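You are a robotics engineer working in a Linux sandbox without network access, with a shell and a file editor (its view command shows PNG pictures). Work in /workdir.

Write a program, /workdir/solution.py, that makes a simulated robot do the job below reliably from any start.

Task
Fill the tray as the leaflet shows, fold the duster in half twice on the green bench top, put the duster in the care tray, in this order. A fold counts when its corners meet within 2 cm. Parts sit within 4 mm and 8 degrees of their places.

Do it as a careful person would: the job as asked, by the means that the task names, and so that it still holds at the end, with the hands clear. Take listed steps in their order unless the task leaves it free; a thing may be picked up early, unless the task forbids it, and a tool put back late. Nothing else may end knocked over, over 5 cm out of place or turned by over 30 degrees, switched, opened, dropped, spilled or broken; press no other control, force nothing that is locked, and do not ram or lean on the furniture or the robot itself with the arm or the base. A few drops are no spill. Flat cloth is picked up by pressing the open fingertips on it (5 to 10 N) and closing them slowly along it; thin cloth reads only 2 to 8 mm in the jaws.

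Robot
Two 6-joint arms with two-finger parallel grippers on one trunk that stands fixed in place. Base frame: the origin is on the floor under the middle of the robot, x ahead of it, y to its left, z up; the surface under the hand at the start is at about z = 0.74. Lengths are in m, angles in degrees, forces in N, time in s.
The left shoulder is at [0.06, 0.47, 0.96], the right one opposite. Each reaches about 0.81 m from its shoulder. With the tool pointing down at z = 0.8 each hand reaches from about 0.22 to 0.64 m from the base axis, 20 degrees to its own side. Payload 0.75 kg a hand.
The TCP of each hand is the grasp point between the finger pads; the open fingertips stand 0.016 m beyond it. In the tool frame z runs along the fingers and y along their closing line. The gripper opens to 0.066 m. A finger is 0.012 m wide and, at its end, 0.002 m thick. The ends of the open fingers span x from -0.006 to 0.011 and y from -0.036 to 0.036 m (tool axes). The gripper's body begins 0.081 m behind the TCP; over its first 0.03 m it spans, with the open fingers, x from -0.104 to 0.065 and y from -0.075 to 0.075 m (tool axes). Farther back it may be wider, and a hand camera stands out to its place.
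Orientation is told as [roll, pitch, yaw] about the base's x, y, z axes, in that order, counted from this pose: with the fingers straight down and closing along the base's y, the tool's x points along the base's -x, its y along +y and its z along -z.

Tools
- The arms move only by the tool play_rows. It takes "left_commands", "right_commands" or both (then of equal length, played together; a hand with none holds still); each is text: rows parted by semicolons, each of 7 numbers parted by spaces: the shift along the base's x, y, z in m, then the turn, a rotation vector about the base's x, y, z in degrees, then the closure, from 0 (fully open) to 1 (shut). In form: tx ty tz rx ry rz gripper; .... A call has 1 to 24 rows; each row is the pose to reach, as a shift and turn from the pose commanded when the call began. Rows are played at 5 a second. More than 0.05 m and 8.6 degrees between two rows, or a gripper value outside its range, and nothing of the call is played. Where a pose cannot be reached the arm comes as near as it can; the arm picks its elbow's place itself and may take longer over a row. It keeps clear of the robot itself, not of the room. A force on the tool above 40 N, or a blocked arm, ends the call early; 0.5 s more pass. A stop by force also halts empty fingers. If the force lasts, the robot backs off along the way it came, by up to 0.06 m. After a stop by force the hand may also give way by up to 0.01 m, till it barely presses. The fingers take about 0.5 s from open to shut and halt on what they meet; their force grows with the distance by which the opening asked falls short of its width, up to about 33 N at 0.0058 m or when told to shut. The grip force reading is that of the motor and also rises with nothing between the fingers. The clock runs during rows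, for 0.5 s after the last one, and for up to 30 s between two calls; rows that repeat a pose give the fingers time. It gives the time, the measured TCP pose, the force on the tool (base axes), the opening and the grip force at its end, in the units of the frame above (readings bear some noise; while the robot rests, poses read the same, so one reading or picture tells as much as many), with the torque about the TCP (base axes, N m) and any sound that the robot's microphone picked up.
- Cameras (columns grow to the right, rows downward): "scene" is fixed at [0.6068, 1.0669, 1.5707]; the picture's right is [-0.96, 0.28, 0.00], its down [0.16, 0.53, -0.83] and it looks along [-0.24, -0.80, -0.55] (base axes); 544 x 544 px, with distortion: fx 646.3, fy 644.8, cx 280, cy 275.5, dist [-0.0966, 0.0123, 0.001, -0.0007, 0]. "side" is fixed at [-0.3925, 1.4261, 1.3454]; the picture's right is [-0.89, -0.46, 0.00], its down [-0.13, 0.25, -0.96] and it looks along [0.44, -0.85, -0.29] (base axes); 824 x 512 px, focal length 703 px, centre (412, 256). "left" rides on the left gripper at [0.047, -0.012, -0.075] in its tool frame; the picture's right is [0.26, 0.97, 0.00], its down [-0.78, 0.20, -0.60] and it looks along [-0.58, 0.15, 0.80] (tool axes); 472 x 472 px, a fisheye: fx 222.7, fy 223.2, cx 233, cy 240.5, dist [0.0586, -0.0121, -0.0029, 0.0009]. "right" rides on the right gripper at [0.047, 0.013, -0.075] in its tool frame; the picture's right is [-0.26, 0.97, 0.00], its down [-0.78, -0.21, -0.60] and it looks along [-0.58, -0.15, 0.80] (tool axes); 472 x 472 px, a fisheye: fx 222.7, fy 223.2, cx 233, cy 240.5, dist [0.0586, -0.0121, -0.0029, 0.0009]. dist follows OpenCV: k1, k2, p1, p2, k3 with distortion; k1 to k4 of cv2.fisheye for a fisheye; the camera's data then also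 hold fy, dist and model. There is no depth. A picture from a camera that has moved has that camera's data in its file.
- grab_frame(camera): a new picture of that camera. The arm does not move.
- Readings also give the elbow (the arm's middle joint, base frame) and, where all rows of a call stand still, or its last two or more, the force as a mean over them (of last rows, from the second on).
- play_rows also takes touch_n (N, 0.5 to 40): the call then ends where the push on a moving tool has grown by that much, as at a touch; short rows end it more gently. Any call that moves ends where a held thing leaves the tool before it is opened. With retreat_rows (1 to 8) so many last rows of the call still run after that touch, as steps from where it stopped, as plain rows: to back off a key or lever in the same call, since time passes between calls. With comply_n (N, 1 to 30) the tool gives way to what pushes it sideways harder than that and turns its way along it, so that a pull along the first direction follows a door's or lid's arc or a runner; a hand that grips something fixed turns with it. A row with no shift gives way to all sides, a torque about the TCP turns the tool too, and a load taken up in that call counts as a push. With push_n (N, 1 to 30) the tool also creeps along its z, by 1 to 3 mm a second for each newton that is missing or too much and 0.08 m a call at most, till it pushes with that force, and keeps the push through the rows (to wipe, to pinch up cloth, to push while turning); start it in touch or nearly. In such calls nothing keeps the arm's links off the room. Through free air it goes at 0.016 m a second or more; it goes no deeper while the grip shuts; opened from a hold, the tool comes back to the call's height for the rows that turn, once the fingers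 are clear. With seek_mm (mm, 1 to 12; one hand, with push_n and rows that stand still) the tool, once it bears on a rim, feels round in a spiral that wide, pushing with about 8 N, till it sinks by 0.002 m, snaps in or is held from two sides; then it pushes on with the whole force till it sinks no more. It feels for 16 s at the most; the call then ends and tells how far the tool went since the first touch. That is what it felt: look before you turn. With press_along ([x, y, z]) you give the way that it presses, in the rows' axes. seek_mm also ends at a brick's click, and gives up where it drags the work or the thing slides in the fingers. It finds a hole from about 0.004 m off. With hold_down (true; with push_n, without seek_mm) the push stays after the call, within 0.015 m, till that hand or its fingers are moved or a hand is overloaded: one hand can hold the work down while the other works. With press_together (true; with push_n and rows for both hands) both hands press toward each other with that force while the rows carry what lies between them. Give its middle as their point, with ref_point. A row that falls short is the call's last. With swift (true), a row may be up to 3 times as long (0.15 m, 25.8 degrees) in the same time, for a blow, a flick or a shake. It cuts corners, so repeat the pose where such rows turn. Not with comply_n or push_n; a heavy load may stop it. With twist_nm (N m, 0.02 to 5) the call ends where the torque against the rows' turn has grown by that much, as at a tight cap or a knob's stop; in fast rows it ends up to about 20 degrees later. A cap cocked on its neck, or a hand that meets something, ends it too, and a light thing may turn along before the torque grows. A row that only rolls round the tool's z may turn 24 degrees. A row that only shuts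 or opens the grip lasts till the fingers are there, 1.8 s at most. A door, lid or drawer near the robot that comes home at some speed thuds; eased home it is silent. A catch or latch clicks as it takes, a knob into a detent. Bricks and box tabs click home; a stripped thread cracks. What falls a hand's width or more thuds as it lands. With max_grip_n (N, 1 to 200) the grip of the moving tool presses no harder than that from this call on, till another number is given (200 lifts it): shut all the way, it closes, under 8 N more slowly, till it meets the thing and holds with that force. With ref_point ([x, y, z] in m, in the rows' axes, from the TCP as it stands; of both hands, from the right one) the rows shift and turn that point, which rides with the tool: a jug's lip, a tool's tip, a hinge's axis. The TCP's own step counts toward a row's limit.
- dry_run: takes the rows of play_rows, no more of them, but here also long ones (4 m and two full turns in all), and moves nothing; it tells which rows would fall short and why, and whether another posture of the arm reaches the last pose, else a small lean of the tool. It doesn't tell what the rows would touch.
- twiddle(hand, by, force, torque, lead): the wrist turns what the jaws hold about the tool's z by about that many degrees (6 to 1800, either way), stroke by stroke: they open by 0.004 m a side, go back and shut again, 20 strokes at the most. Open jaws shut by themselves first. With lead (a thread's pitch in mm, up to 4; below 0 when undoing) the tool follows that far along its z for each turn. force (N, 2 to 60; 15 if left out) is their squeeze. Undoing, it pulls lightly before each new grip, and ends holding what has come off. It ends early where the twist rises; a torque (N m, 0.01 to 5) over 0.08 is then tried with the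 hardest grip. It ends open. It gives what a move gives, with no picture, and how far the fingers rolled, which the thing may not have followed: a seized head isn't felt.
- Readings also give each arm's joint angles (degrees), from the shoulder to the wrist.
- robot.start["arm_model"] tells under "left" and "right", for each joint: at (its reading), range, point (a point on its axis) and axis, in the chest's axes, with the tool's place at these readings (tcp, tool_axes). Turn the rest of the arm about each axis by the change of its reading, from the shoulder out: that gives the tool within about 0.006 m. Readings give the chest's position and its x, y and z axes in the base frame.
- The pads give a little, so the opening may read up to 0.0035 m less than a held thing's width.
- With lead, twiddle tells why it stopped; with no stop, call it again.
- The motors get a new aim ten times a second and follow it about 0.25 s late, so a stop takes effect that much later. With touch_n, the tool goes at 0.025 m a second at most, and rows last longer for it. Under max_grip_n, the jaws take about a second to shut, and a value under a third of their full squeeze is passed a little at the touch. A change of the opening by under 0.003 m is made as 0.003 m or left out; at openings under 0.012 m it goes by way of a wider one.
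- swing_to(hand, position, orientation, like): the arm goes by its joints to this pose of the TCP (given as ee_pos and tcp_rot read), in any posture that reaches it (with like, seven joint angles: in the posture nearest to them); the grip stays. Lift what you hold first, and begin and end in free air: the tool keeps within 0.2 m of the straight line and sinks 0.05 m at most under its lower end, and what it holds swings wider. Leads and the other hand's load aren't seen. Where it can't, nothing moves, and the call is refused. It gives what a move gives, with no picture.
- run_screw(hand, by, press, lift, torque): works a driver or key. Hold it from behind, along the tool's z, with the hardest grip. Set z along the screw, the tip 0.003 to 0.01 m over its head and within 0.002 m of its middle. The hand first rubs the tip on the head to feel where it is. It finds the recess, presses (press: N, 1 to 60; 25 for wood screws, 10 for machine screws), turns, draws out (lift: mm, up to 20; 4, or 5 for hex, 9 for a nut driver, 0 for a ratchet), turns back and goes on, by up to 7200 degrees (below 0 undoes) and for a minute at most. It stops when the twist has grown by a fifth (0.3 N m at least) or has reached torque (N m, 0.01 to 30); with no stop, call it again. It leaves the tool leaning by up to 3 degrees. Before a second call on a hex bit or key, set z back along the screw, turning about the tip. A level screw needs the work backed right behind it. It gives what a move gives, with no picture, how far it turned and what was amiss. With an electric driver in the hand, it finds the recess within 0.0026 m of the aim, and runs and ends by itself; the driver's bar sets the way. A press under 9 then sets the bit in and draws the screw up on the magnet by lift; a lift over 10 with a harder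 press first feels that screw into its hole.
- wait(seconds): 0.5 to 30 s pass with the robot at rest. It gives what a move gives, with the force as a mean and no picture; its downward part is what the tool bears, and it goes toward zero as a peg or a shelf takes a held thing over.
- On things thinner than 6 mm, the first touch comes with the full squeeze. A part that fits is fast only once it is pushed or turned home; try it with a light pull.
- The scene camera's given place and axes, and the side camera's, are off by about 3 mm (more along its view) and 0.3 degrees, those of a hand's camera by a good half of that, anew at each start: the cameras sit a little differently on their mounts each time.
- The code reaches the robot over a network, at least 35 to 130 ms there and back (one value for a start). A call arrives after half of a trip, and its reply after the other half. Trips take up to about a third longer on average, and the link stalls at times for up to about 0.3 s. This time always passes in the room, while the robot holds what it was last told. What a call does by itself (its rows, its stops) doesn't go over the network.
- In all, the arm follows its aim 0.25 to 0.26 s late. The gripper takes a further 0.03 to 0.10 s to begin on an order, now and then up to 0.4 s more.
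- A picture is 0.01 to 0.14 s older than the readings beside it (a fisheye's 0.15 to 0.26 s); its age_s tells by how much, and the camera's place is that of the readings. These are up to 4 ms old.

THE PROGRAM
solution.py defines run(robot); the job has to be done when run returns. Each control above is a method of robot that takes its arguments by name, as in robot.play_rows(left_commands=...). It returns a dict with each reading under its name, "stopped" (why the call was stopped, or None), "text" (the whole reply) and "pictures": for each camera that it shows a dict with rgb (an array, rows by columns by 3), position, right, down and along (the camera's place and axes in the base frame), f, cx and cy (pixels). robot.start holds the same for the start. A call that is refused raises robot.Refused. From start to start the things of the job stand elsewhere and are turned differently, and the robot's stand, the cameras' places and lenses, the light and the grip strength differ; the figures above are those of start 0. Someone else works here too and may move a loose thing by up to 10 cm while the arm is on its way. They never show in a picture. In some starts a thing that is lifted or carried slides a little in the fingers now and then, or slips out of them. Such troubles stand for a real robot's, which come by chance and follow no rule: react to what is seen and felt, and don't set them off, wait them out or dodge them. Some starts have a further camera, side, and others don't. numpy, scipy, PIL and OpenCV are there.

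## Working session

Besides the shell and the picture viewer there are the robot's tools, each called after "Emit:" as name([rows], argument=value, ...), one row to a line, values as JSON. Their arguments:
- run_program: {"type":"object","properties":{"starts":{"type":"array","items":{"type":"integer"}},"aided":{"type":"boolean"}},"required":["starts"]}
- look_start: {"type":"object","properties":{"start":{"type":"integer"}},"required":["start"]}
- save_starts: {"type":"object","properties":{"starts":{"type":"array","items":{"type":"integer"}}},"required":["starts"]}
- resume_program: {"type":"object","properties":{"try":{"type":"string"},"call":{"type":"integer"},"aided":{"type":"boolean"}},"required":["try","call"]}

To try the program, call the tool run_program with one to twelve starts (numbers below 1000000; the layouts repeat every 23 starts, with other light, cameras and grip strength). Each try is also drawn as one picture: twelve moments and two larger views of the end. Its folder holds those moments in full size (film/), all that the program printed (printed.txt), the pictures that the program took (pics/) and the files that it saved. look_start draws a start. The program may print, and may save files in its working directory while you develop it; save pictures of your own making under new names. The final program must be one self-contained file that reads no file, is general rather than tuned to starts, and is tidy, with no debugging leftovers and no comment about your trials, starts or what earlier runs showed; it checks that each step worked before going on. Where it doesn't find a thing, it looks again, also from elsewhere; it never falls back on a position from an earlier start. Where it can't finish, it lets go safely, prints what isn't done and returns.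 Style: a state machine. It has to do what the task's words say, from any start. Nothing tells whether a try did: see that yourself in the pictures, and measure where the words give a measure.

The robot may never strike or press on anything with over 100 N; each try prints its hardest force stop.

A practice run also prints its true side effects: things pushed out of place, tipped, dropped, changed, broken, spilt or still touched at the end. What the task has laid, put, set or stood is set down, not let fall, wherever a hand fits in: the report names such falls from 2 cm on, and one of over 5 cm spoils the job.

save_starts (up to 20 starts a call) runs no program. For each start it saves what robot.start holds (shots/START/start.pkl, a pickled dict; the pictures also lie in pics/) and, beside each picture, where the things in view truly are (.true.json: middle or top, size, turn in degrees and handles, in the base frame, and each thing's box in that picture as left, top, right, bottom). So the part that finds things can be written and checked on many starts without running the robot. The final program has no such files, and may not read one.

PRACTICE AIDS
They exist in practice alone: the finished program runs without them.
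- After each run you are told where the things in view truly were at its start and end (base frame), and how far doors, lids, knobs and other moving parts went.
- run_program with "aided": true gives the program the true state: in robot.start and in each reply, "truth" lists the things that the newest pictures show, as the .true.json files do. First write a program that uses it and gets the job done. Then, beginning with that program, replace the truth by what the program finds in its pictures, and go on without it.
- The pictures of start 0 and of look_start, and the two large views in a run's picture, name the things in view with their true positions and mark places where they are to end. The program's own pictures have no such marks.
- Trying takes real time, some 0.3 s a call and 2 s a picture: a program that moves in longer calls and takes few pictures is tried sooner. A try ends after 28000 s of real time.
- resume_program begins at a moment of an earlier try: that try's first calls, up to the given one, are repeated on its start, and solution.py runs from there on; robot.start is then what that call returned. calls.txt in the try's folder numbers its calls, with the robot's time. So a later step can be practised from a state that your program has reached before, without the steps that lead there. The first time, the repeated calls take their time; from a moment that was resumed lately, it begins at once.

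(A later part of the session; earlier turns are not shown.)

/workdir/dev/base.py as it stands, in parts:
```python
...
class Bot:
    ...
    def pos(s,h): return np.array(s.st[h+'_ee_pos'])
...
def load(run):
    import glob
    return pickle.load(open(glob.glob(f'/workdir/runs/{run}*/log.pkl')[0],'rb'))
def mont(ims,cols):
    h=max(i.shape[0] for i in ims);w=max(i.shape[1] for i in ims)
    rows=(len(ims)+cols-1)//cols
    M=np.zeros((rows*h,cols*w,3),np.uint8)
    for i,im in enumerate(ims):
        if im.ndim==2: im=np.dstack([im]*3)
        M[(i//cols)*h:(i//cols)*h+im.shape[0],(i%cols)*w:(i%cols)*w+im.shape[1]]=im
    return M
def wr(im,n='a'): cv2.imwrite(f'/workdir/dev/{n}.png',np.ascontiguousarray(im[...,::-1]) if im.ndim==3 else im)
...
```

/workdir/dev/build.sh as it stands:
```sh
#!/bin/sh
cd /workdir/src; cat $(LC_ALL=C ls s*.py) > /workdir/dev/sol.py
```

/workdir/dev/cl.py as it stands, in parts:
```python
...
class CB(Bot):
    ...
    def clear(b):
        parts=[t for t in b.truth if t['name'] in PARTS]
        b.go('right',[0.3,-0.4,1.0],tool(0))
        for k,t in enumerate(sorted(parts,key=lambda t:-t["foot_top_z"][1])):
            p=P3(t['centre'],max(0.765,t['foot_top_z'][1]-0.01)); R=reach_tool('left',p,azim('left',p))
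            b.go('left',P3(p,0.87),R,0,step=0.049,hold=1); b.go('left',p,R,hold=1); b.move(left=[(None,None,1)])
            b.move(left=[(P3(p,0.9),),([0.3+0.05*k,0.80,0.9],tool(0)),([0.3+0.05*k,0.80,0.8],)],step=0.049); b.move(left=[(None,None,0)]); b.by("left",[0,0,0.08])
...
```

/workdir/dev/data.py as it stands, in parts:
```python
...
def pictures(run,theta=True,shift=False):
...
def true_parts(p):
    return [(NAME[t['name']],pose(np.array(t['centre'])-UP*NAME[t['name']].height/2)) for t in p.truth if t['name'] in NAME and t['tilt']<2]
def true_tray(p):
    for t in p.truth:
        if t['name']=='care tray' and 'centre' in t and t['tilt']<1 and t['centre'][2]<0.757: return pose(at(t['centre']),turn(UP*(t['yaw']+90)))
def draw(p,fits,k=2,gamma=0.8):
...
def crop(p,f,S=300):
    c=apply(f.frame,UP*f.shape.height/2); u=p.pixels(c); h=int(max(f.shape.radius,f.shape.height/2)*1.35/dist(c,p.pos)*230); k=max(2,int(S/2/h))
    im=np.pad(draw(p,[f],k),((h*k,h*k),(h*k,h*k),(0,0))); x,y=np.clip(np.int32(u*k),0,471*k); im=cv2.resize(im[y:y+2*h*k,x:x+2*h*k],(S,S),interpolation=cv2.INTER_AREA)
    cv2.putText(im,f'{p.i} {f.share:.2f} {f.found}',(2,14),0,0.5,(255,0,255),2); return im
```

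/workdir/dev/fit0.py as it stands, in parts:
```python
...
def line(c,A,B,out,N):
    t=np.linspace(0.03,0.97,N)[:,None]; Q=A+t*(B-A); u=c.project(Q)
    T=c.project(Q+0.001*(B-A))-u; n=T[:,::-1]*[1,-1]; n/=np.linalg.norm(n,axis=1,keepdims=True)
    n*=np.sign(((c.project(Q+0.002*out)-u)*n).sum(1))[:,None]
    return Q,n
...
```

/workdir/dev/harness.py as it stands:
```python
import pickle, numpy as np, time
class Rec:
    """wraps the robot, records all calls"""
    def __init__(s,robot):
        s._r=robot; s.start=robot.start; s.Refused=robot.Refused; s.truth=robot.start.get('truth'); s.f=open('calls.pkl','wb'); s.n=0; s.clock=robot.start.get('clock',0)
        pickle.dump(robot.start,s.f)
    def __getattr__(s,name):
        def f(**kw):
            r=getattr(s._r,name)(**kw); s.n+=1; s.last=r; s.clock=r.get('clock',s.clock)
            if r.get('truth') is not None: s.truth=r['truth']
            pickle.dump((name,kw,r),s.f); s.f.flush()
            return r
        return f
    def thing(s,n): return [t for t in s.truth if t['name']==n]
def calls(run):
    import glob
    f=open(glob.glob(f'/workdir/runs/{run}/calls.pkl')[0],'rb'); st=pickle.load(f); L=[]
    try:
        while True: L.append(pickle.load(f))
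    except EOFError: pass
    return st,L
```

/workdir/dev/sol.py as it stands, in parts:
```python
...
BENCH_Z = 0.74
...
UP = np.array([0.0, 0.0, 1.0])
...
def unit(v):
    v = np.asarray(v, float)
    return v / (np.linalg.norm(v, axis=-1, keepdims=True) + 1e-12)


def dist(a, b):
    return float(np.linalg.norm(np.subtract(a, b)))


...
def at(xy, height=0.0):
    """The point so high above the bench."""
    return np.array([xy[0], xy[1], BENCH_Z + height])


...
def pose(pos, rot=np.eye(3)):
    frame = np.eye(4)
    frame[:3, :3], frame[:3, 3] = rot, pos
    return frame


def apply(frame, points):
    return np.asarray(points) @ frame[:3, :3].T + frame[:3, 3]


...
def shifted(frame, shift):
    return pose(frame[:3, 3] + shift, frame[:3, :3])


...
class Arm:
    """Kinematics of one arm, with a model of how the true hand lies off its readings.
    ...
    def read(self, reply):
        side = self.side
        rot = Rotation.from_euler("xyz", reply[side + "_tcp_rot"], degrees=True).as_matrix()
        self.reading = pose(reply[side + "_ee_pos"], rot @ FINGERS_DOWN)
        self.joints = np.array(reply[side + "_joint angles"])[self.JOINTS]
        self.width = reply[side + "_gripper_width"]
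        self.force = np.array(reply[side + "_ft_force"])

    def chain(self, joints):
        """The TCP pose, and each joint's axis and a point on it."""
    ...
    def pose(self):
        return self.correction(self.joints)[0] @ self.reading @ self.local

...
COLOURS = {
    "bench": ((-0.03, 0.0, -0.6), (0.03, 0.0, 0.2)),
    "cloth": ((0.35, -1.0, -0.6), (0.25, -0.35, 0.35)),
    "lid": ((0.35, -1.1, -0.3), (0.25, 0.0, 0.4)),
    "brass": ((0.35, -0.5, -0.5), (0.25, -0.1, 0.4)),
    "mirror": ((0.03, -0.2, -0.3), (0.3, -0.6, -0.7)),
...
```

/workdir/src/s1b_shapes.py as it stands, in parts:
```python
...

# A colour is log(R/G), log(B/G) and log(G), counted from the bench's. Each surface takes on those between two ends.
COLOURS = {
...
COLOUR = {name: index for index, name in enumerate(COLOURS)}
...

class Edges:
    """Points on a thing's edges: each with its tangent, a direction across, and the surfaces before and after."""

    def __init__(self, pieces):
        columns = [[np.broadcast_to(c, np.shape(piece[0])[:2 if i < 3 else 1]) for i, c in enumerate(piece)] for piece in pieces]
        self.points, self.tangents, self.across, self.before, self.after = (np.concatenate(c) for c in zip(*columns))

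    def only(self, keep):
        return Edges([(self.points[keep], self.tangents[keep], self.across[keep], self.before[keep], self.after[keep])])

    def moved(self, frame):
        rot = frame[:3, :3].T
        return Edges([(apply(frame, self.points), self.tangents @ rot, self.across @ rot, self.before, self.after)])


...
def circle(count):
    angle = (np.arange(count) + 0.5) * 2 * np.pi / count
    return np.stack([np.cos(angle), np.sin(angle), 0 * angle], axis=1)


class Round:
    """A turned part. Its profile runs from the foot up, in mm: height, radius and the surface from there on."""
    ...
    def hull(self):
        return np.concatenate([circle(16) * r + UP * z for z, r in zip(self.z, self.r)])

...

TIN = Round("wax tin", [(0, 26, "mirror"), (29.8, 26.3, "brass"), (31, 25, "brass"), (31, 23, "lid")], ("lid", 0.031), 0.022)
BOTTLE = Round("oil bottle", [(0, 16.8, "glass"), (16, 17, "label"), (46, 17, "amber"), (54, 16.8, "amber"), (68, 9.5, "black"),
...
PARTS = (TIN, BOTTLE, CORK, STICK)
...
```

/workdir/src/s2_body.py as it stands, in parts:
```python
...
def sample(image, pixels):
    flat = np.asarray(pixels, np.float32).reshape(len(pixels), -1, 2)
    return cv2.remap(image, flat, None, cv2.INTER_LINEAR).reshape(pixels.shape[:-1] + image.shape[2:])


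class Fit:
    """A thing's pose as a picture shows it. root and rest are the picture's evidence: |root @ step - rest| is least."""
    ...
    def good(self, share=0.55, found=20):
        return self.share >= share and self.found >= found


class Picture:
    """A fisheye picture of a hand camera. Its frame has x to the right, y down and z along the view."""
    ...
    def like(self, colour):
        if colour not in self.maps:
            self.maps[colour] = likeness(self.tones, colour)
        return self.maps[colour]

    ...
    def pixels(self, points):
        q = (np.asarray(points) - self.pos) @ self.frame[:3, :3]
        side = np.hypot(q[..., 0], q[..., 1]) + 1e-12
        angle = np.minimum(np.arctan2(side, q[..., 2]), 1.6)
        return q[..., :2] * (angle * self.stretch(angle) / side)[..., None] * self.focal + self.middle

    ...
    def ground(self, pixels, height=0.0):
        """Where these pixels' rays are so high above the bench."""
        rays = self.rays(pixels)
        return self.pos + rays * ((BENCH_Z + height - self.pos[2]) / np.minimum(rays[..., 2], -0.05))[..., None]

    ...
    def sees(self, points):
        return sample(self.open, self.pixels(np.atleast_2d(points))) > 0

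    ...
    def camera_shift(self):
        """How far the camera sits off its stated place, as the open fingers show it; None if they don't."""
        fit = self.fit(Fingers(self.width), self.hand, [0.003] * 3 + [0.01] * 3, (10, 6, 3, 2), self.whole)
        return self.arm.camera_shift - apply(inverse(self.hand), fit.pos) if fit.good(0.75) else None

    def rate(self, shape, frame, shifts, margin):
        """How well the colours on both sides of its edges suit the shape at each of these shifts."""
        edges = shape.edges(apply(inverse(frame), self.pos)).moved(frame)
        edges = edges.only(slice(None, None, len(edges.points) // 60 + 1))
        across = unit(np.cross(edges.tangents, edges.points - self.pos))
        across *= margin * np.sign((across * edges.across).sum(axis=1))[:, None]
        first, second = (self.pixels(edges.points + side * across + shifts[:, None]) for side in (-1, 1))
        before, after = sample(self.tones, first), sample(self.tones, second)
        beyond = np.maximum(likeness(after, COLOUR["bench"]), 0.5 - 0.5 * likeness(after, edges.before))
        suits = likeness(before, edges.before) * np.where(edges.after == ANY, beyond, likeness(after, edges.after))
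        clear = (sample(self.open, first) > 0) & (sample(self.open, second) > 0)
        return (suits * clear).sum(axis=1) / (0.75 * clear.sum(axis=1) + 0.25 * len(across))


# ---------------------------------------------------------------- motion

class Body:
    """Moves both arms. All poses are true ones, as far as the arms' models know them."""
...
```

View /workdir/dev/a.png

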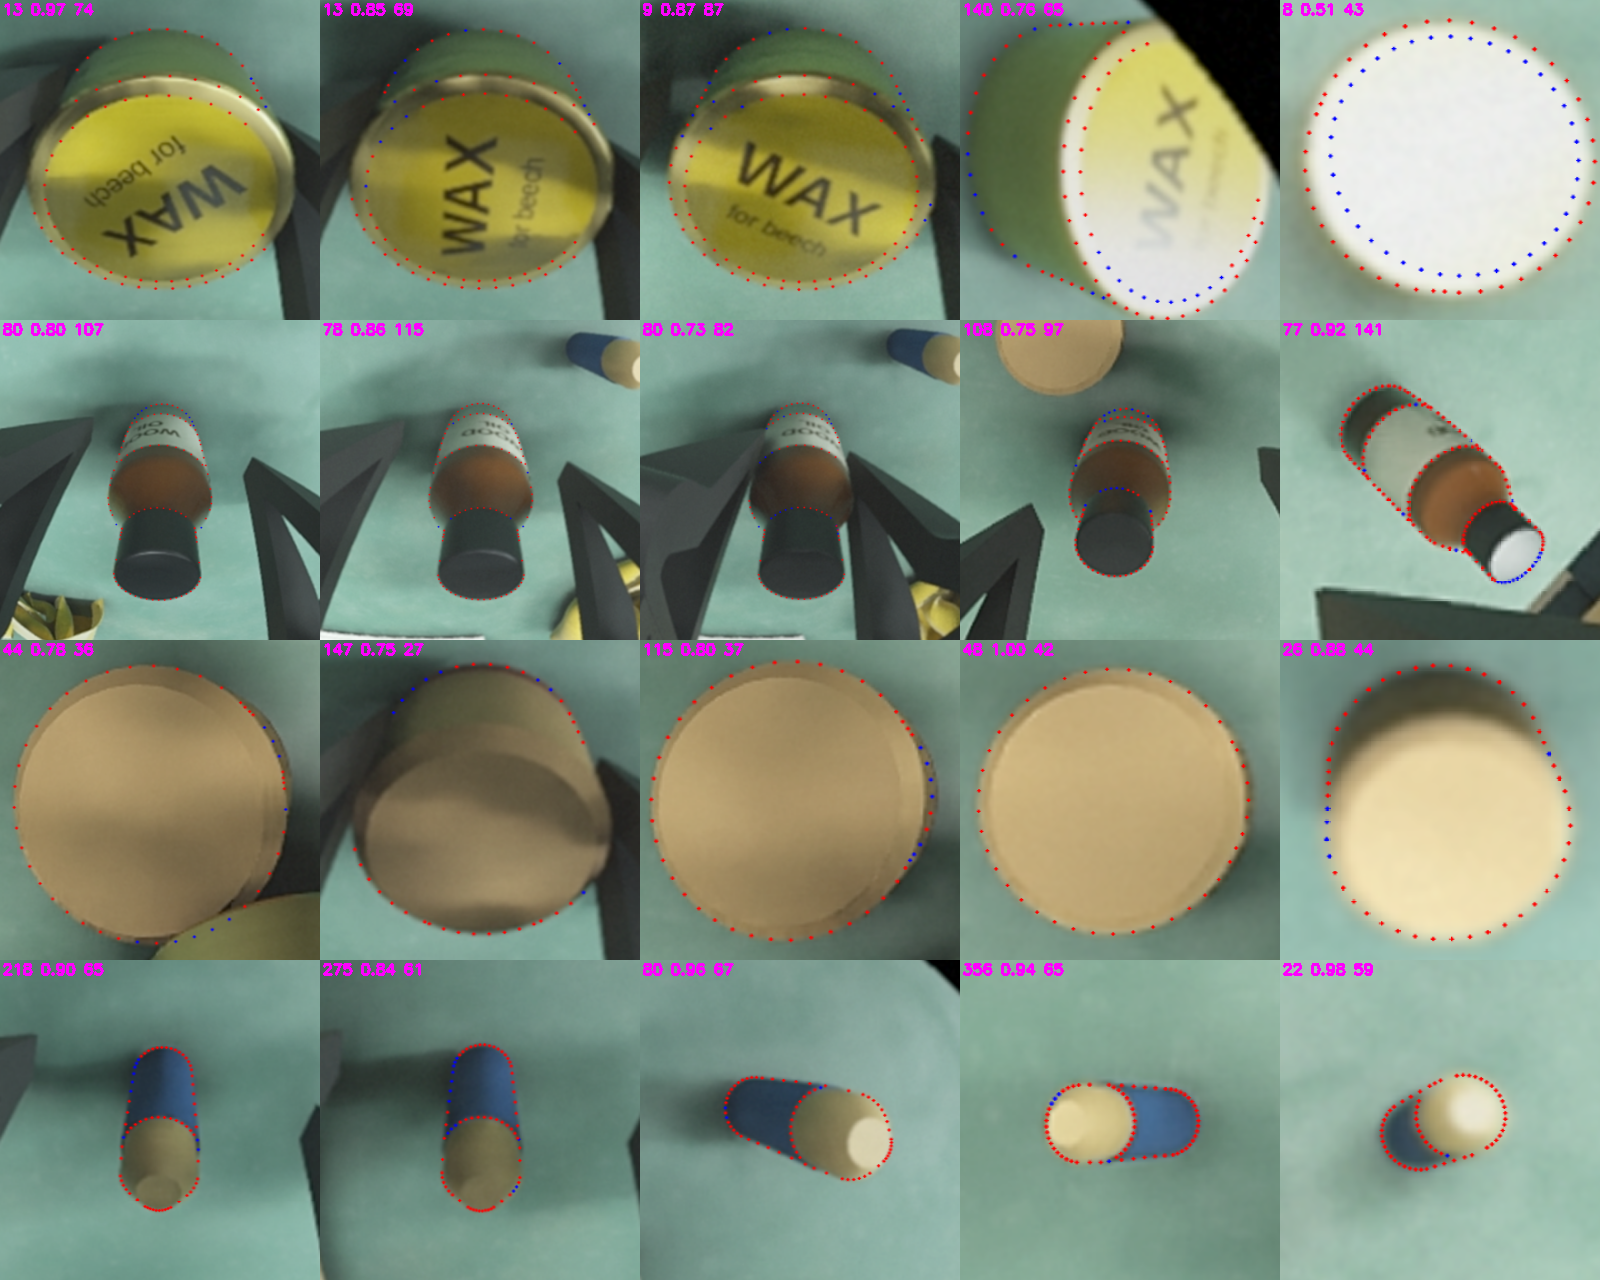

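```bash
cd /workdir/src; python3 - <<'E'
s=open('s1b_shapes.py').read()
a=s.index('TIN = Round'); b=s.index('PARTS =')
s=s[:a]+'''TIN = Round("wax tin", [(0, 26.2, "mirror"), (30.4, 26.4, "brass"), (31, 25.8, "brass"), (31, 23.1, "lid")], ("lid", 0.031), 0.022)
BOTTLE = Round("oil bottle", [(0, 16.8, "glass"), (18, 17.2, "label"), (48.2, 17.2, "amber"), (55.5, 16.7, "amber"),
                              (70.2, 10.3, "black"), (84, 10.3, "black")], ("amber", 0.060), 0.046)
CORK = Round("cork block", [(0, 21.8, "cork"), (30, 22.1, "cork"), (34, 18.3, "cork")], ("cork", 0.030), 0.025)
STICK = Round("filler stick", [(0, 8, "blue"), (37.7, 7.8, "wax"), (46, 7.4, "wax"), (52, 3.6, "wax")], ("blue", 0.020), 0.040)
'''+s[b:]
open('s1b_shapes.py','w').write(s)
s=open('s2_body.py').read()
s=s.replace('''

# ---------------------------------------------------------------- motion''','''
    def search(self, part, stances, where, slack):
        """All parts of a kind that the picture shows, best first.

        stances: the poses to try, at x = y = 0; where: tells for points on the bench whether to look there."""
        rows, columns = np.nonzero(((self.like(part.key_colour) > 0.4) & (self.open > 0))[::2, ::2])
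        candidates = []
        for stance in stances:
            key = apply(stance, UP * part.key_height)
            seeds = self.ground(np.c_[columns, rows] * 2, key[2] - BENCH_Z)[:, :2] - key[:2]
            seeds = seeds[where(seeds)]
            tiles = np.floor(seeds / 0.05)
            for tile in np.unique(tiles, axis=0):
                some = seeds[(tiles == tile).all(axis=1)]
                low, high = some.min(axis=0) - 0.008, some.max(axis=0) + 0.008
                frame = shifted(stance, np.r_[(low + high) / 2, 0])
                margin = max(0.002, 2 * dist(frame[:3, 3], self.pos) / self.focal[0])
                grid = np.stack(np.meshgrid(*(np.arange(-h, h, margin) for h in (high - low) / 2), [0.0]), axis=-1).reshape(-1, 3)
                rates = self.rate(part, frame, grid, margin)
                candidates.append((rates.max(), shifted(frame, grid[rates.argmax()])))
        fits = []
        for rate, frame in sorted(candidates, key=lambda c: -c[0])[:8]:
            middle = apply(frame, UP * part.height / 2)
            if rate > 0.25 and all(dist(middle, apply(f.frame, UP * part.height / 2)) > 1.8 * part.radius for f in fits):
                fit = self.fit(part, frame, slack)
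                fit.rate = self.rate(part, fit.frame, np.zeros((1, 3)), max(0.0015, 2 * dist(fit.pos, self.pos) / self.focal[0]))[0]
                if fit.good(0.45) and fit.rate > 0.2:
                    fits.append(fit)
        return sorted(fits, key=lambda f: -f.rate * f.share)


# ---------------------------------------------------------------- motion''')
s=s.replace("        return (suits * clear).sum(axis=1) / (0.75 * clear.sum(axis=1) + 0.25 * len(across))\n\n\n    def search","        return (suits * clear).sum(axis=1) / (0.75 * clear.sum(axis=1) + 0.25 * len(across))\n\n    def search")
open('s2_body.py','w').write(s)
E
cd ../dev; ./build.sh; cat >> data.py <<'E'
import json
def start_pics(n):
    st=pickle.load(open(f'/workdir/shots/{n}/start.pkl','rb'))
    for h in('left','right'):
        a=Arm(h,st); s=Picture(st['pictures'][h],a).camera_shift()
        if s is not None: a.camera_shift=s
        p=Picture(st['pictures'][h],a); p.i=n; p.truth=json.load(open(f'/workdir/shots/{n}/pics/000_{h}.true.json'))['things']; yield p
E
cat > t10.py <<'E'
from data import *
from base import wr,mont
import itertools
np.set_printoptions(precision=2,suppress=True,linewidth=200)
where=lambda q:(q[:,0]>0.18)&(q[:,0]<0.7)&(q[:,1]>-0.25)&(q[:,1]<0.62)
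TP={s:[] for s in PARTS};FP={s:[] for s in PARTS};miss=[];S={c:[] for c in COLOUR}; t0=time.process_time(); N=0
def gather(p,f):
    s=f.shape; rad=circle(24)
    for i in range(len(s.z)-1):
        for t in (0.3,0.5,0.7):
            z=s.z[i]+t*(s.z[i+1]-s.z[i]); r=s.r[i]+t*(s.r[i+1]-s.r[i]); n=unit(rad*(s.z[i+1]-s.z[i])-UP*(s.r[i+1]-s.r[i])); Q=apply(f.frame,rad*r+UP*z)
            L=np.hypot(s.z[i+1]-s.z[i],s.r[i+1]-s.r[i]); c=(n*unit(p.pos-Q)).sum(1)
            k=(c>0.3)&p.sees(Q)&(L*c*223/dist(f.pos,p.pos)>2)
            if s is BOTTLE and i==4: k&=c>0.6
            if k.any(): S[list(COLOUR)[s.colours[i]]].append(sample(p.tones,p.pixels(Q[k])))
src=itertools.chain((p for n in range(40) for p in start_pics(n)),(p for r in('009_start0','009_start3') for p in itertools.islice(pictures(r),0,20)),(p for r in('004_start0','004_start3','004_start10') for p in itertools.islice(pictures(r),0,44,4)))
for p in src:
    N+=1; T=true_parts(p)
    for s in PARTS:
        fs=p.search(s,[pose(at((0,0)))],where,[0.004,0.004,0.004,3,3,0.01]); mine=[t for q,t in T if q is s]
        for f in fs:
            if any(dist(f.pos[:2],t[:2,3])<0.02+0.1*dist(f.pos,p.pos) for t in mine): TP[s].append((f.rate,f.share,crop(p,f,160))); gather(p,f)
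            else: FP[s].append((f.rate,f.share,crop(p,f,160)))
        for t in mine:
            if dist(t[:3,3],p.pos)<0.5 and all(p.sees(apply(shifted(t,d),s.hull())).mean()>0.9 for d in circle(6)*0.03) and not any(dist(f.pos[:2],t[:2,3])<0.02+0.1*dist(f.pos,p.pos) for f in fs): miss.append(crop(p,Fit(s,t,0,0,0,0),160))
    for nm,m in (('bench',p.like(0)>0.15),): S[nm].append(p.tones[m&(p.open>0)][::300])
print((time.process_time()-t0)/N)
ims=[]
for s in PARTS:
    a=np.array([x[:2] for x in TP[s]]); print(s.name,len(a),'rate',np.percentile(a[:,0],[0,5,25,50]),'share',np.percentile(a[:,1],[0,5,25,50]),'FP',len(FP[s]),np.array(sorted([x[:2] for x in FP[s]],key=lambda x:-x[0]*x[1])[:5]).ravel())
    fp=[x[2] for x in sorted(FP[s],key=lambda x:-x[0]*x[1])[:5]]; ims+=[x[2] for x in sorted(TP[s],key=lambda x:x[0]*x[1])[:5]]+fp+[np.zeros((160,160,3),np.uint8)]*(5-len(fp))
print('missed',len(miss)); wr(mont(ims+miss[:20],10))
pickle.dump({k:np.concatenate(v) for k,v in S.items() if v},open('tones.pkl','wb'))
E
python3 t10.py 2>&1 | grep -v Warn
```

```text
0.2923688330522876
wax tin 99 rate [0.21 0.32 0.45 0.51] share [0.49 0.55 0.71 0.79] FP 64 [0.39 0.55 0.34 0.61 0.35 0.57 0.43 0.46 0.35 0.56]
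oil bottle 76 rate [0.3  0.36 0.52 0.57] share [0.47 0.66 0.83 0.9 ] FP 9 [0.45 0.55 0.44 0.55 0.34 0.54 0.3  0.54 0.33 0.49]
cork block 85 rate [0.35 0.41 0.57 0.69] share [0.52 0.77 0.85 0.9 ] FP 50 [0.37 0.72 0.34 0.76 0.41 0.62 0.35 0.73 0.42 0.58]
filler stick 103 rate [0.23 0.26 0.36 0.52] share [0.67 0.84 0.91 0.94] FP 0 []
missed 53
```

View /workdir/dev/a.png

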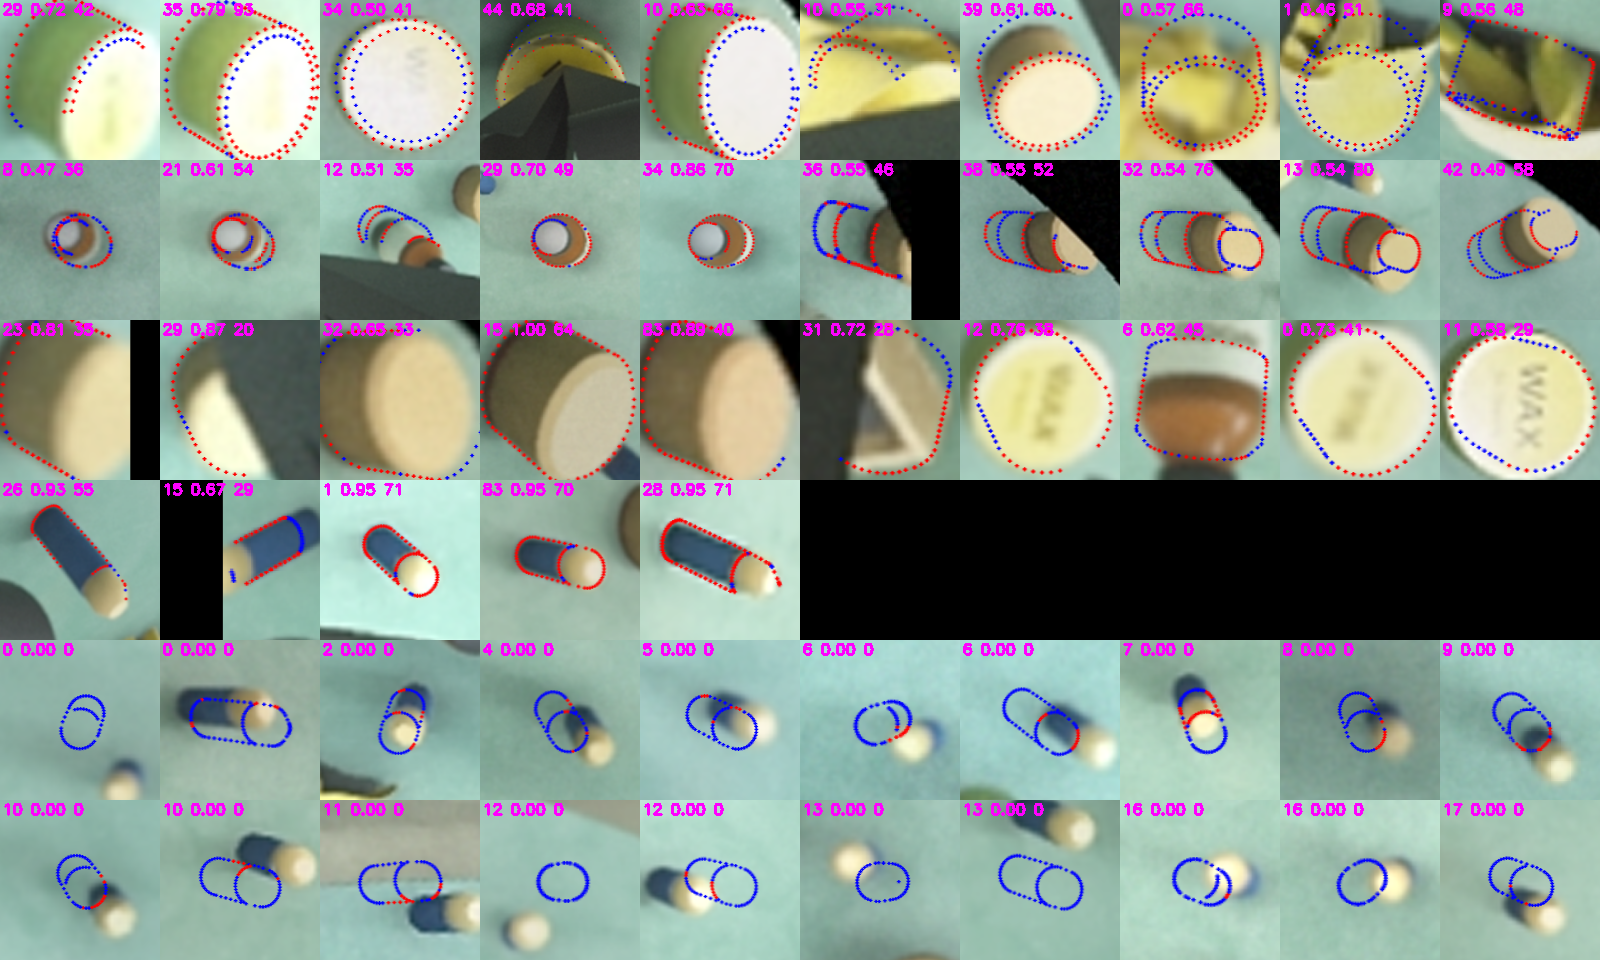

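```bash
cd /workdir/dev; cat > t11.py <<'E'
from data import *
from base import wr,mont
S=pickle.load(open('tones.pkl','rb'))
C=[];W=[];B=[];BL=[]
for n in range(40):
    for p in start_pics(n):
        t=p.tones; o=p.open>0
        for th in p.truth:
            if 'box' not in th: continue
            x0,y0,x1,y1=np.clip(th['box'],0,471); m=np.zeros_like(o); m[y0:y1,x0:x1]=1; m&=o
            nb=cv2.erode(np.uint8(p.like(0)<0.05),np.ones((3,3)))>0
            if th['name']=='duster': C.append(t[m&nb][::10])
            if th['name']=='care tray' and p.arm.side=='right': W.append(t[m&nb][::20])
            if th['name']=='filler stick':
                m=np.zeros_like(o); m[max(0,y0-10):y1+10,max(0,x0-10):x1+10]=1; BL.append(t[m&o&(cv2.erode(np.uint8((t[...,1]>0.15)&(t[...,2]<-0.3)),np.ones((3,3)))>0)])
        B.append(t[cv2.erode(np.uint8(p.open==0)&p.whole,np.ones((25,25)))>0][::200])
S['cloth']=np.concatenate(C);S['wood']=np.concatenate(W);S['finger']=np.concatenate(B);S['blue']=np.concatenate(BL+[S['blue'][::5]])
pickle.dump(S,open('tones2.pkl','wb'))
ims=[]
for k,v in S.items():
    row=[]
    for ax in ((0,1),(2,1)) if k not in('amber','cork','glass','black','finger','label') else ((0,1),(2,0)):
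        rg=[(-0.8,1.3),(-1.4,1.0),(-2.2,0.8)]
        H,_,_=np.histogram2d(v[:,ax[1]],v[:,ax[0]],bins=100,range=[rg[ax[1]],rg[ax[0]]]); im=cv2.resize(np.uint8(255*(np.log1p(H)/np.log1p(H.max()))),(300,300),interpolation=cv2.INTER_NEAREST); im=np.dstack([im]*3)
        f=lambda c:tuple(int((c[a]-rg[a][0])/(rg[a][1]-rg[a][0])*300) for a in ax)
        for g in np.arange(-2,1.5,0.5):
            x,y=f([g]*3); cv2.line(im,(x,0),(x,300),(0,120,0) if g else (0,220,0),1); cv2.line(im,(0,y),(300,y),(0,120,0) if g else (0,220,0),1)
        c=COLOURS.get(k,COLOURS['black']); cv2.line(im,f(c[0]),f(c[-1]),(255,0,0),2); cv2.putText(im,k+' %d%d'%ax,(4,16),0,0.6,(255,255,0),2); row.append(im)
    ims+=row
wr(mont(ims,6))
E
python3 t11.py
```

```text
(no output)
```

View /workdir/dev/a.png

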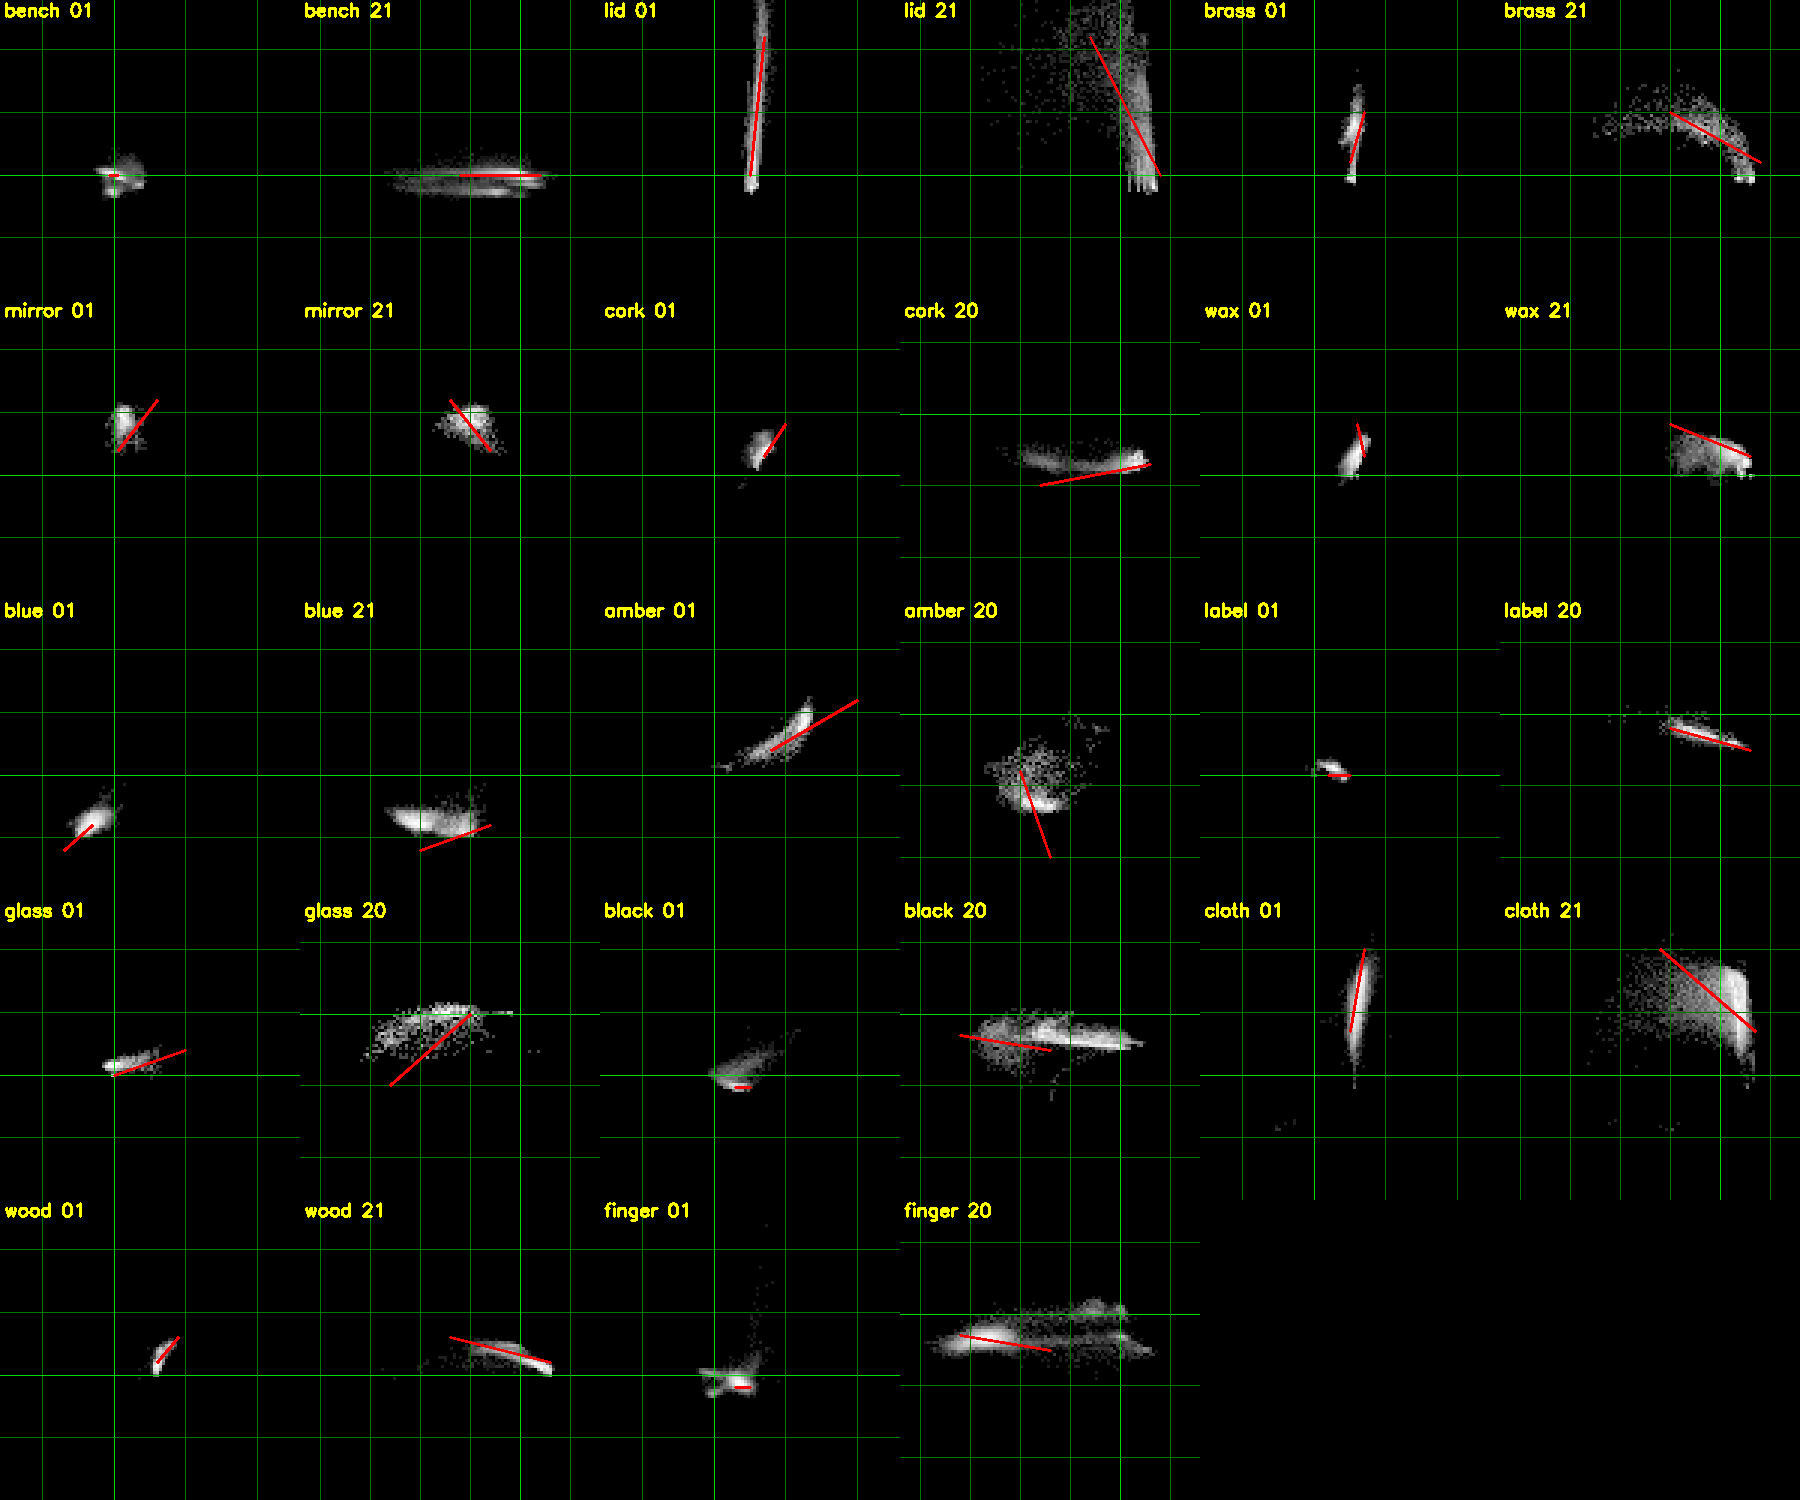

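```bash
cd /workdir/src; python3 - <<'E'
s=open('s1b_shapes.py').read()
a=s.index('# A colour is'); b=s.index('class Edges')
s=s[:a]+'''# A tone is log(R/G), log(B/G) and log(G), counted from the bench's. A surface's hues lie between two ends,
# its brightness within a range.
COLOURS = {
    "bench": (-0.06, -0.02, 0.05, 0.0, -0.9, 0.25),
    "cloth": (0.27, -0.3, 0.36, -0.85, -0.9, 0.35),
    "lid": (0.25, 0.08, 0.35, -1.4, -0.7, 0.35),
    "brass": (0.25, 0.05, 0.28, -0.55, -1.1, 0.35),
    "mirror": (0.05, -0.22, 0.12, -0.52, -0.8, -0.2),
    "cork": (0.3, -0.08, 0.36, -0.32, -1.0, 0.3),
    "wax": (0.23, 0.0, 0.34, -0.27, -0.5, 0.35),
    "blue": (-0.02, 0.22, -0.23, 0.45, -1.3, -0.3),
    "amber": (0.33, -0.19, 0.68, -0.5, -1.25, -0.5),
    "label": (0.07, -0.08, 0.22, 0.0, -0.55, 0.25),
    "glass": (-0.04, -0.07, 0.25, -0.14, -1.45, -0.4),
    "cap": (0.07, 0.0, 0.22, 0.09, -1.5, 0.1),
    "black": (0.12, 0.02, 0.24, 0.1, -1.8, -0.6),
    "wood": (0.29, 0.0, 0.42, -0.27, -0.6, 0.35),
}
COLOUR = {name: index for index, name in enumerate(COLOURS)}
COLOUR_TABLE = np.array(list(COLOURS.values()), np.float32).T
ANY = -1


def likeness(tones, colour):
    """From 0 to 1: how well these tones fit a surface (an index, or an array of them)."""
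    red, blue, last_red, last_blue, low, high = COLOUR_TABLE[:, colour]
    span_red, span_blue, red, blue = last_red - red, last_blue - blue, tones[..., 0] - red, tones[..., 1] - blue
    share = np.clip((red * span_red + blue * span_blue) / (span_red ** 2 + span_blue ** 2), 0, 1)
    miss = (red - share * span_red) ** 2 + (blue - share * span_blue) ** 2
    return 1 / (1 + (miss / 0.1 ** 2 + (tones[..., 2] - np.clip(tones[..., 2], low, high)) ** 2 / 0.3 ** 2) ** 2)


'''+s[b:]
s=s.replace('(70.2, 10.3, "black"), (84, 10.3, "black")','(70.2, 10.3, "cap"), (84, 10.3, "cap")')
open('s1b_shapes.py','w').write(s)
E
cd ../dev; ./build.sh; python3 t10.py 2>&1 | grep -v Warn
```

```text
0.3380282061764706
wax tin 98 rate [0.41 0.52 0.62 0.69] share [0.48 0.52 0.71 0.8 ] FP 12 [0.79 0.84 0.35 0.57 0.34 0.52 0.35 0.46 0.35 0.46]
oil bottle 73 rate [0.33 0.57 0.68 0.75] share [0.46 0.73 0.84 0.91] FP 19 [0.31 0.65 0.32 0.52 0.31 0.52 0.31 0.52 0.31 0.52]
cork block 88 rate [0.56 0.72 0.9  0.95] share [0.75 0.86 0.91 0.94] FP 145 [0.61 0.69 0.56 0.69 0.59 0.65 0.49 0.7  0.47 0.69]
filler stick 183 rate [0.3  0.54 0.75 0.81] share [0.67 0.84 0.9  0.94] FP 0 []
missed 7
```

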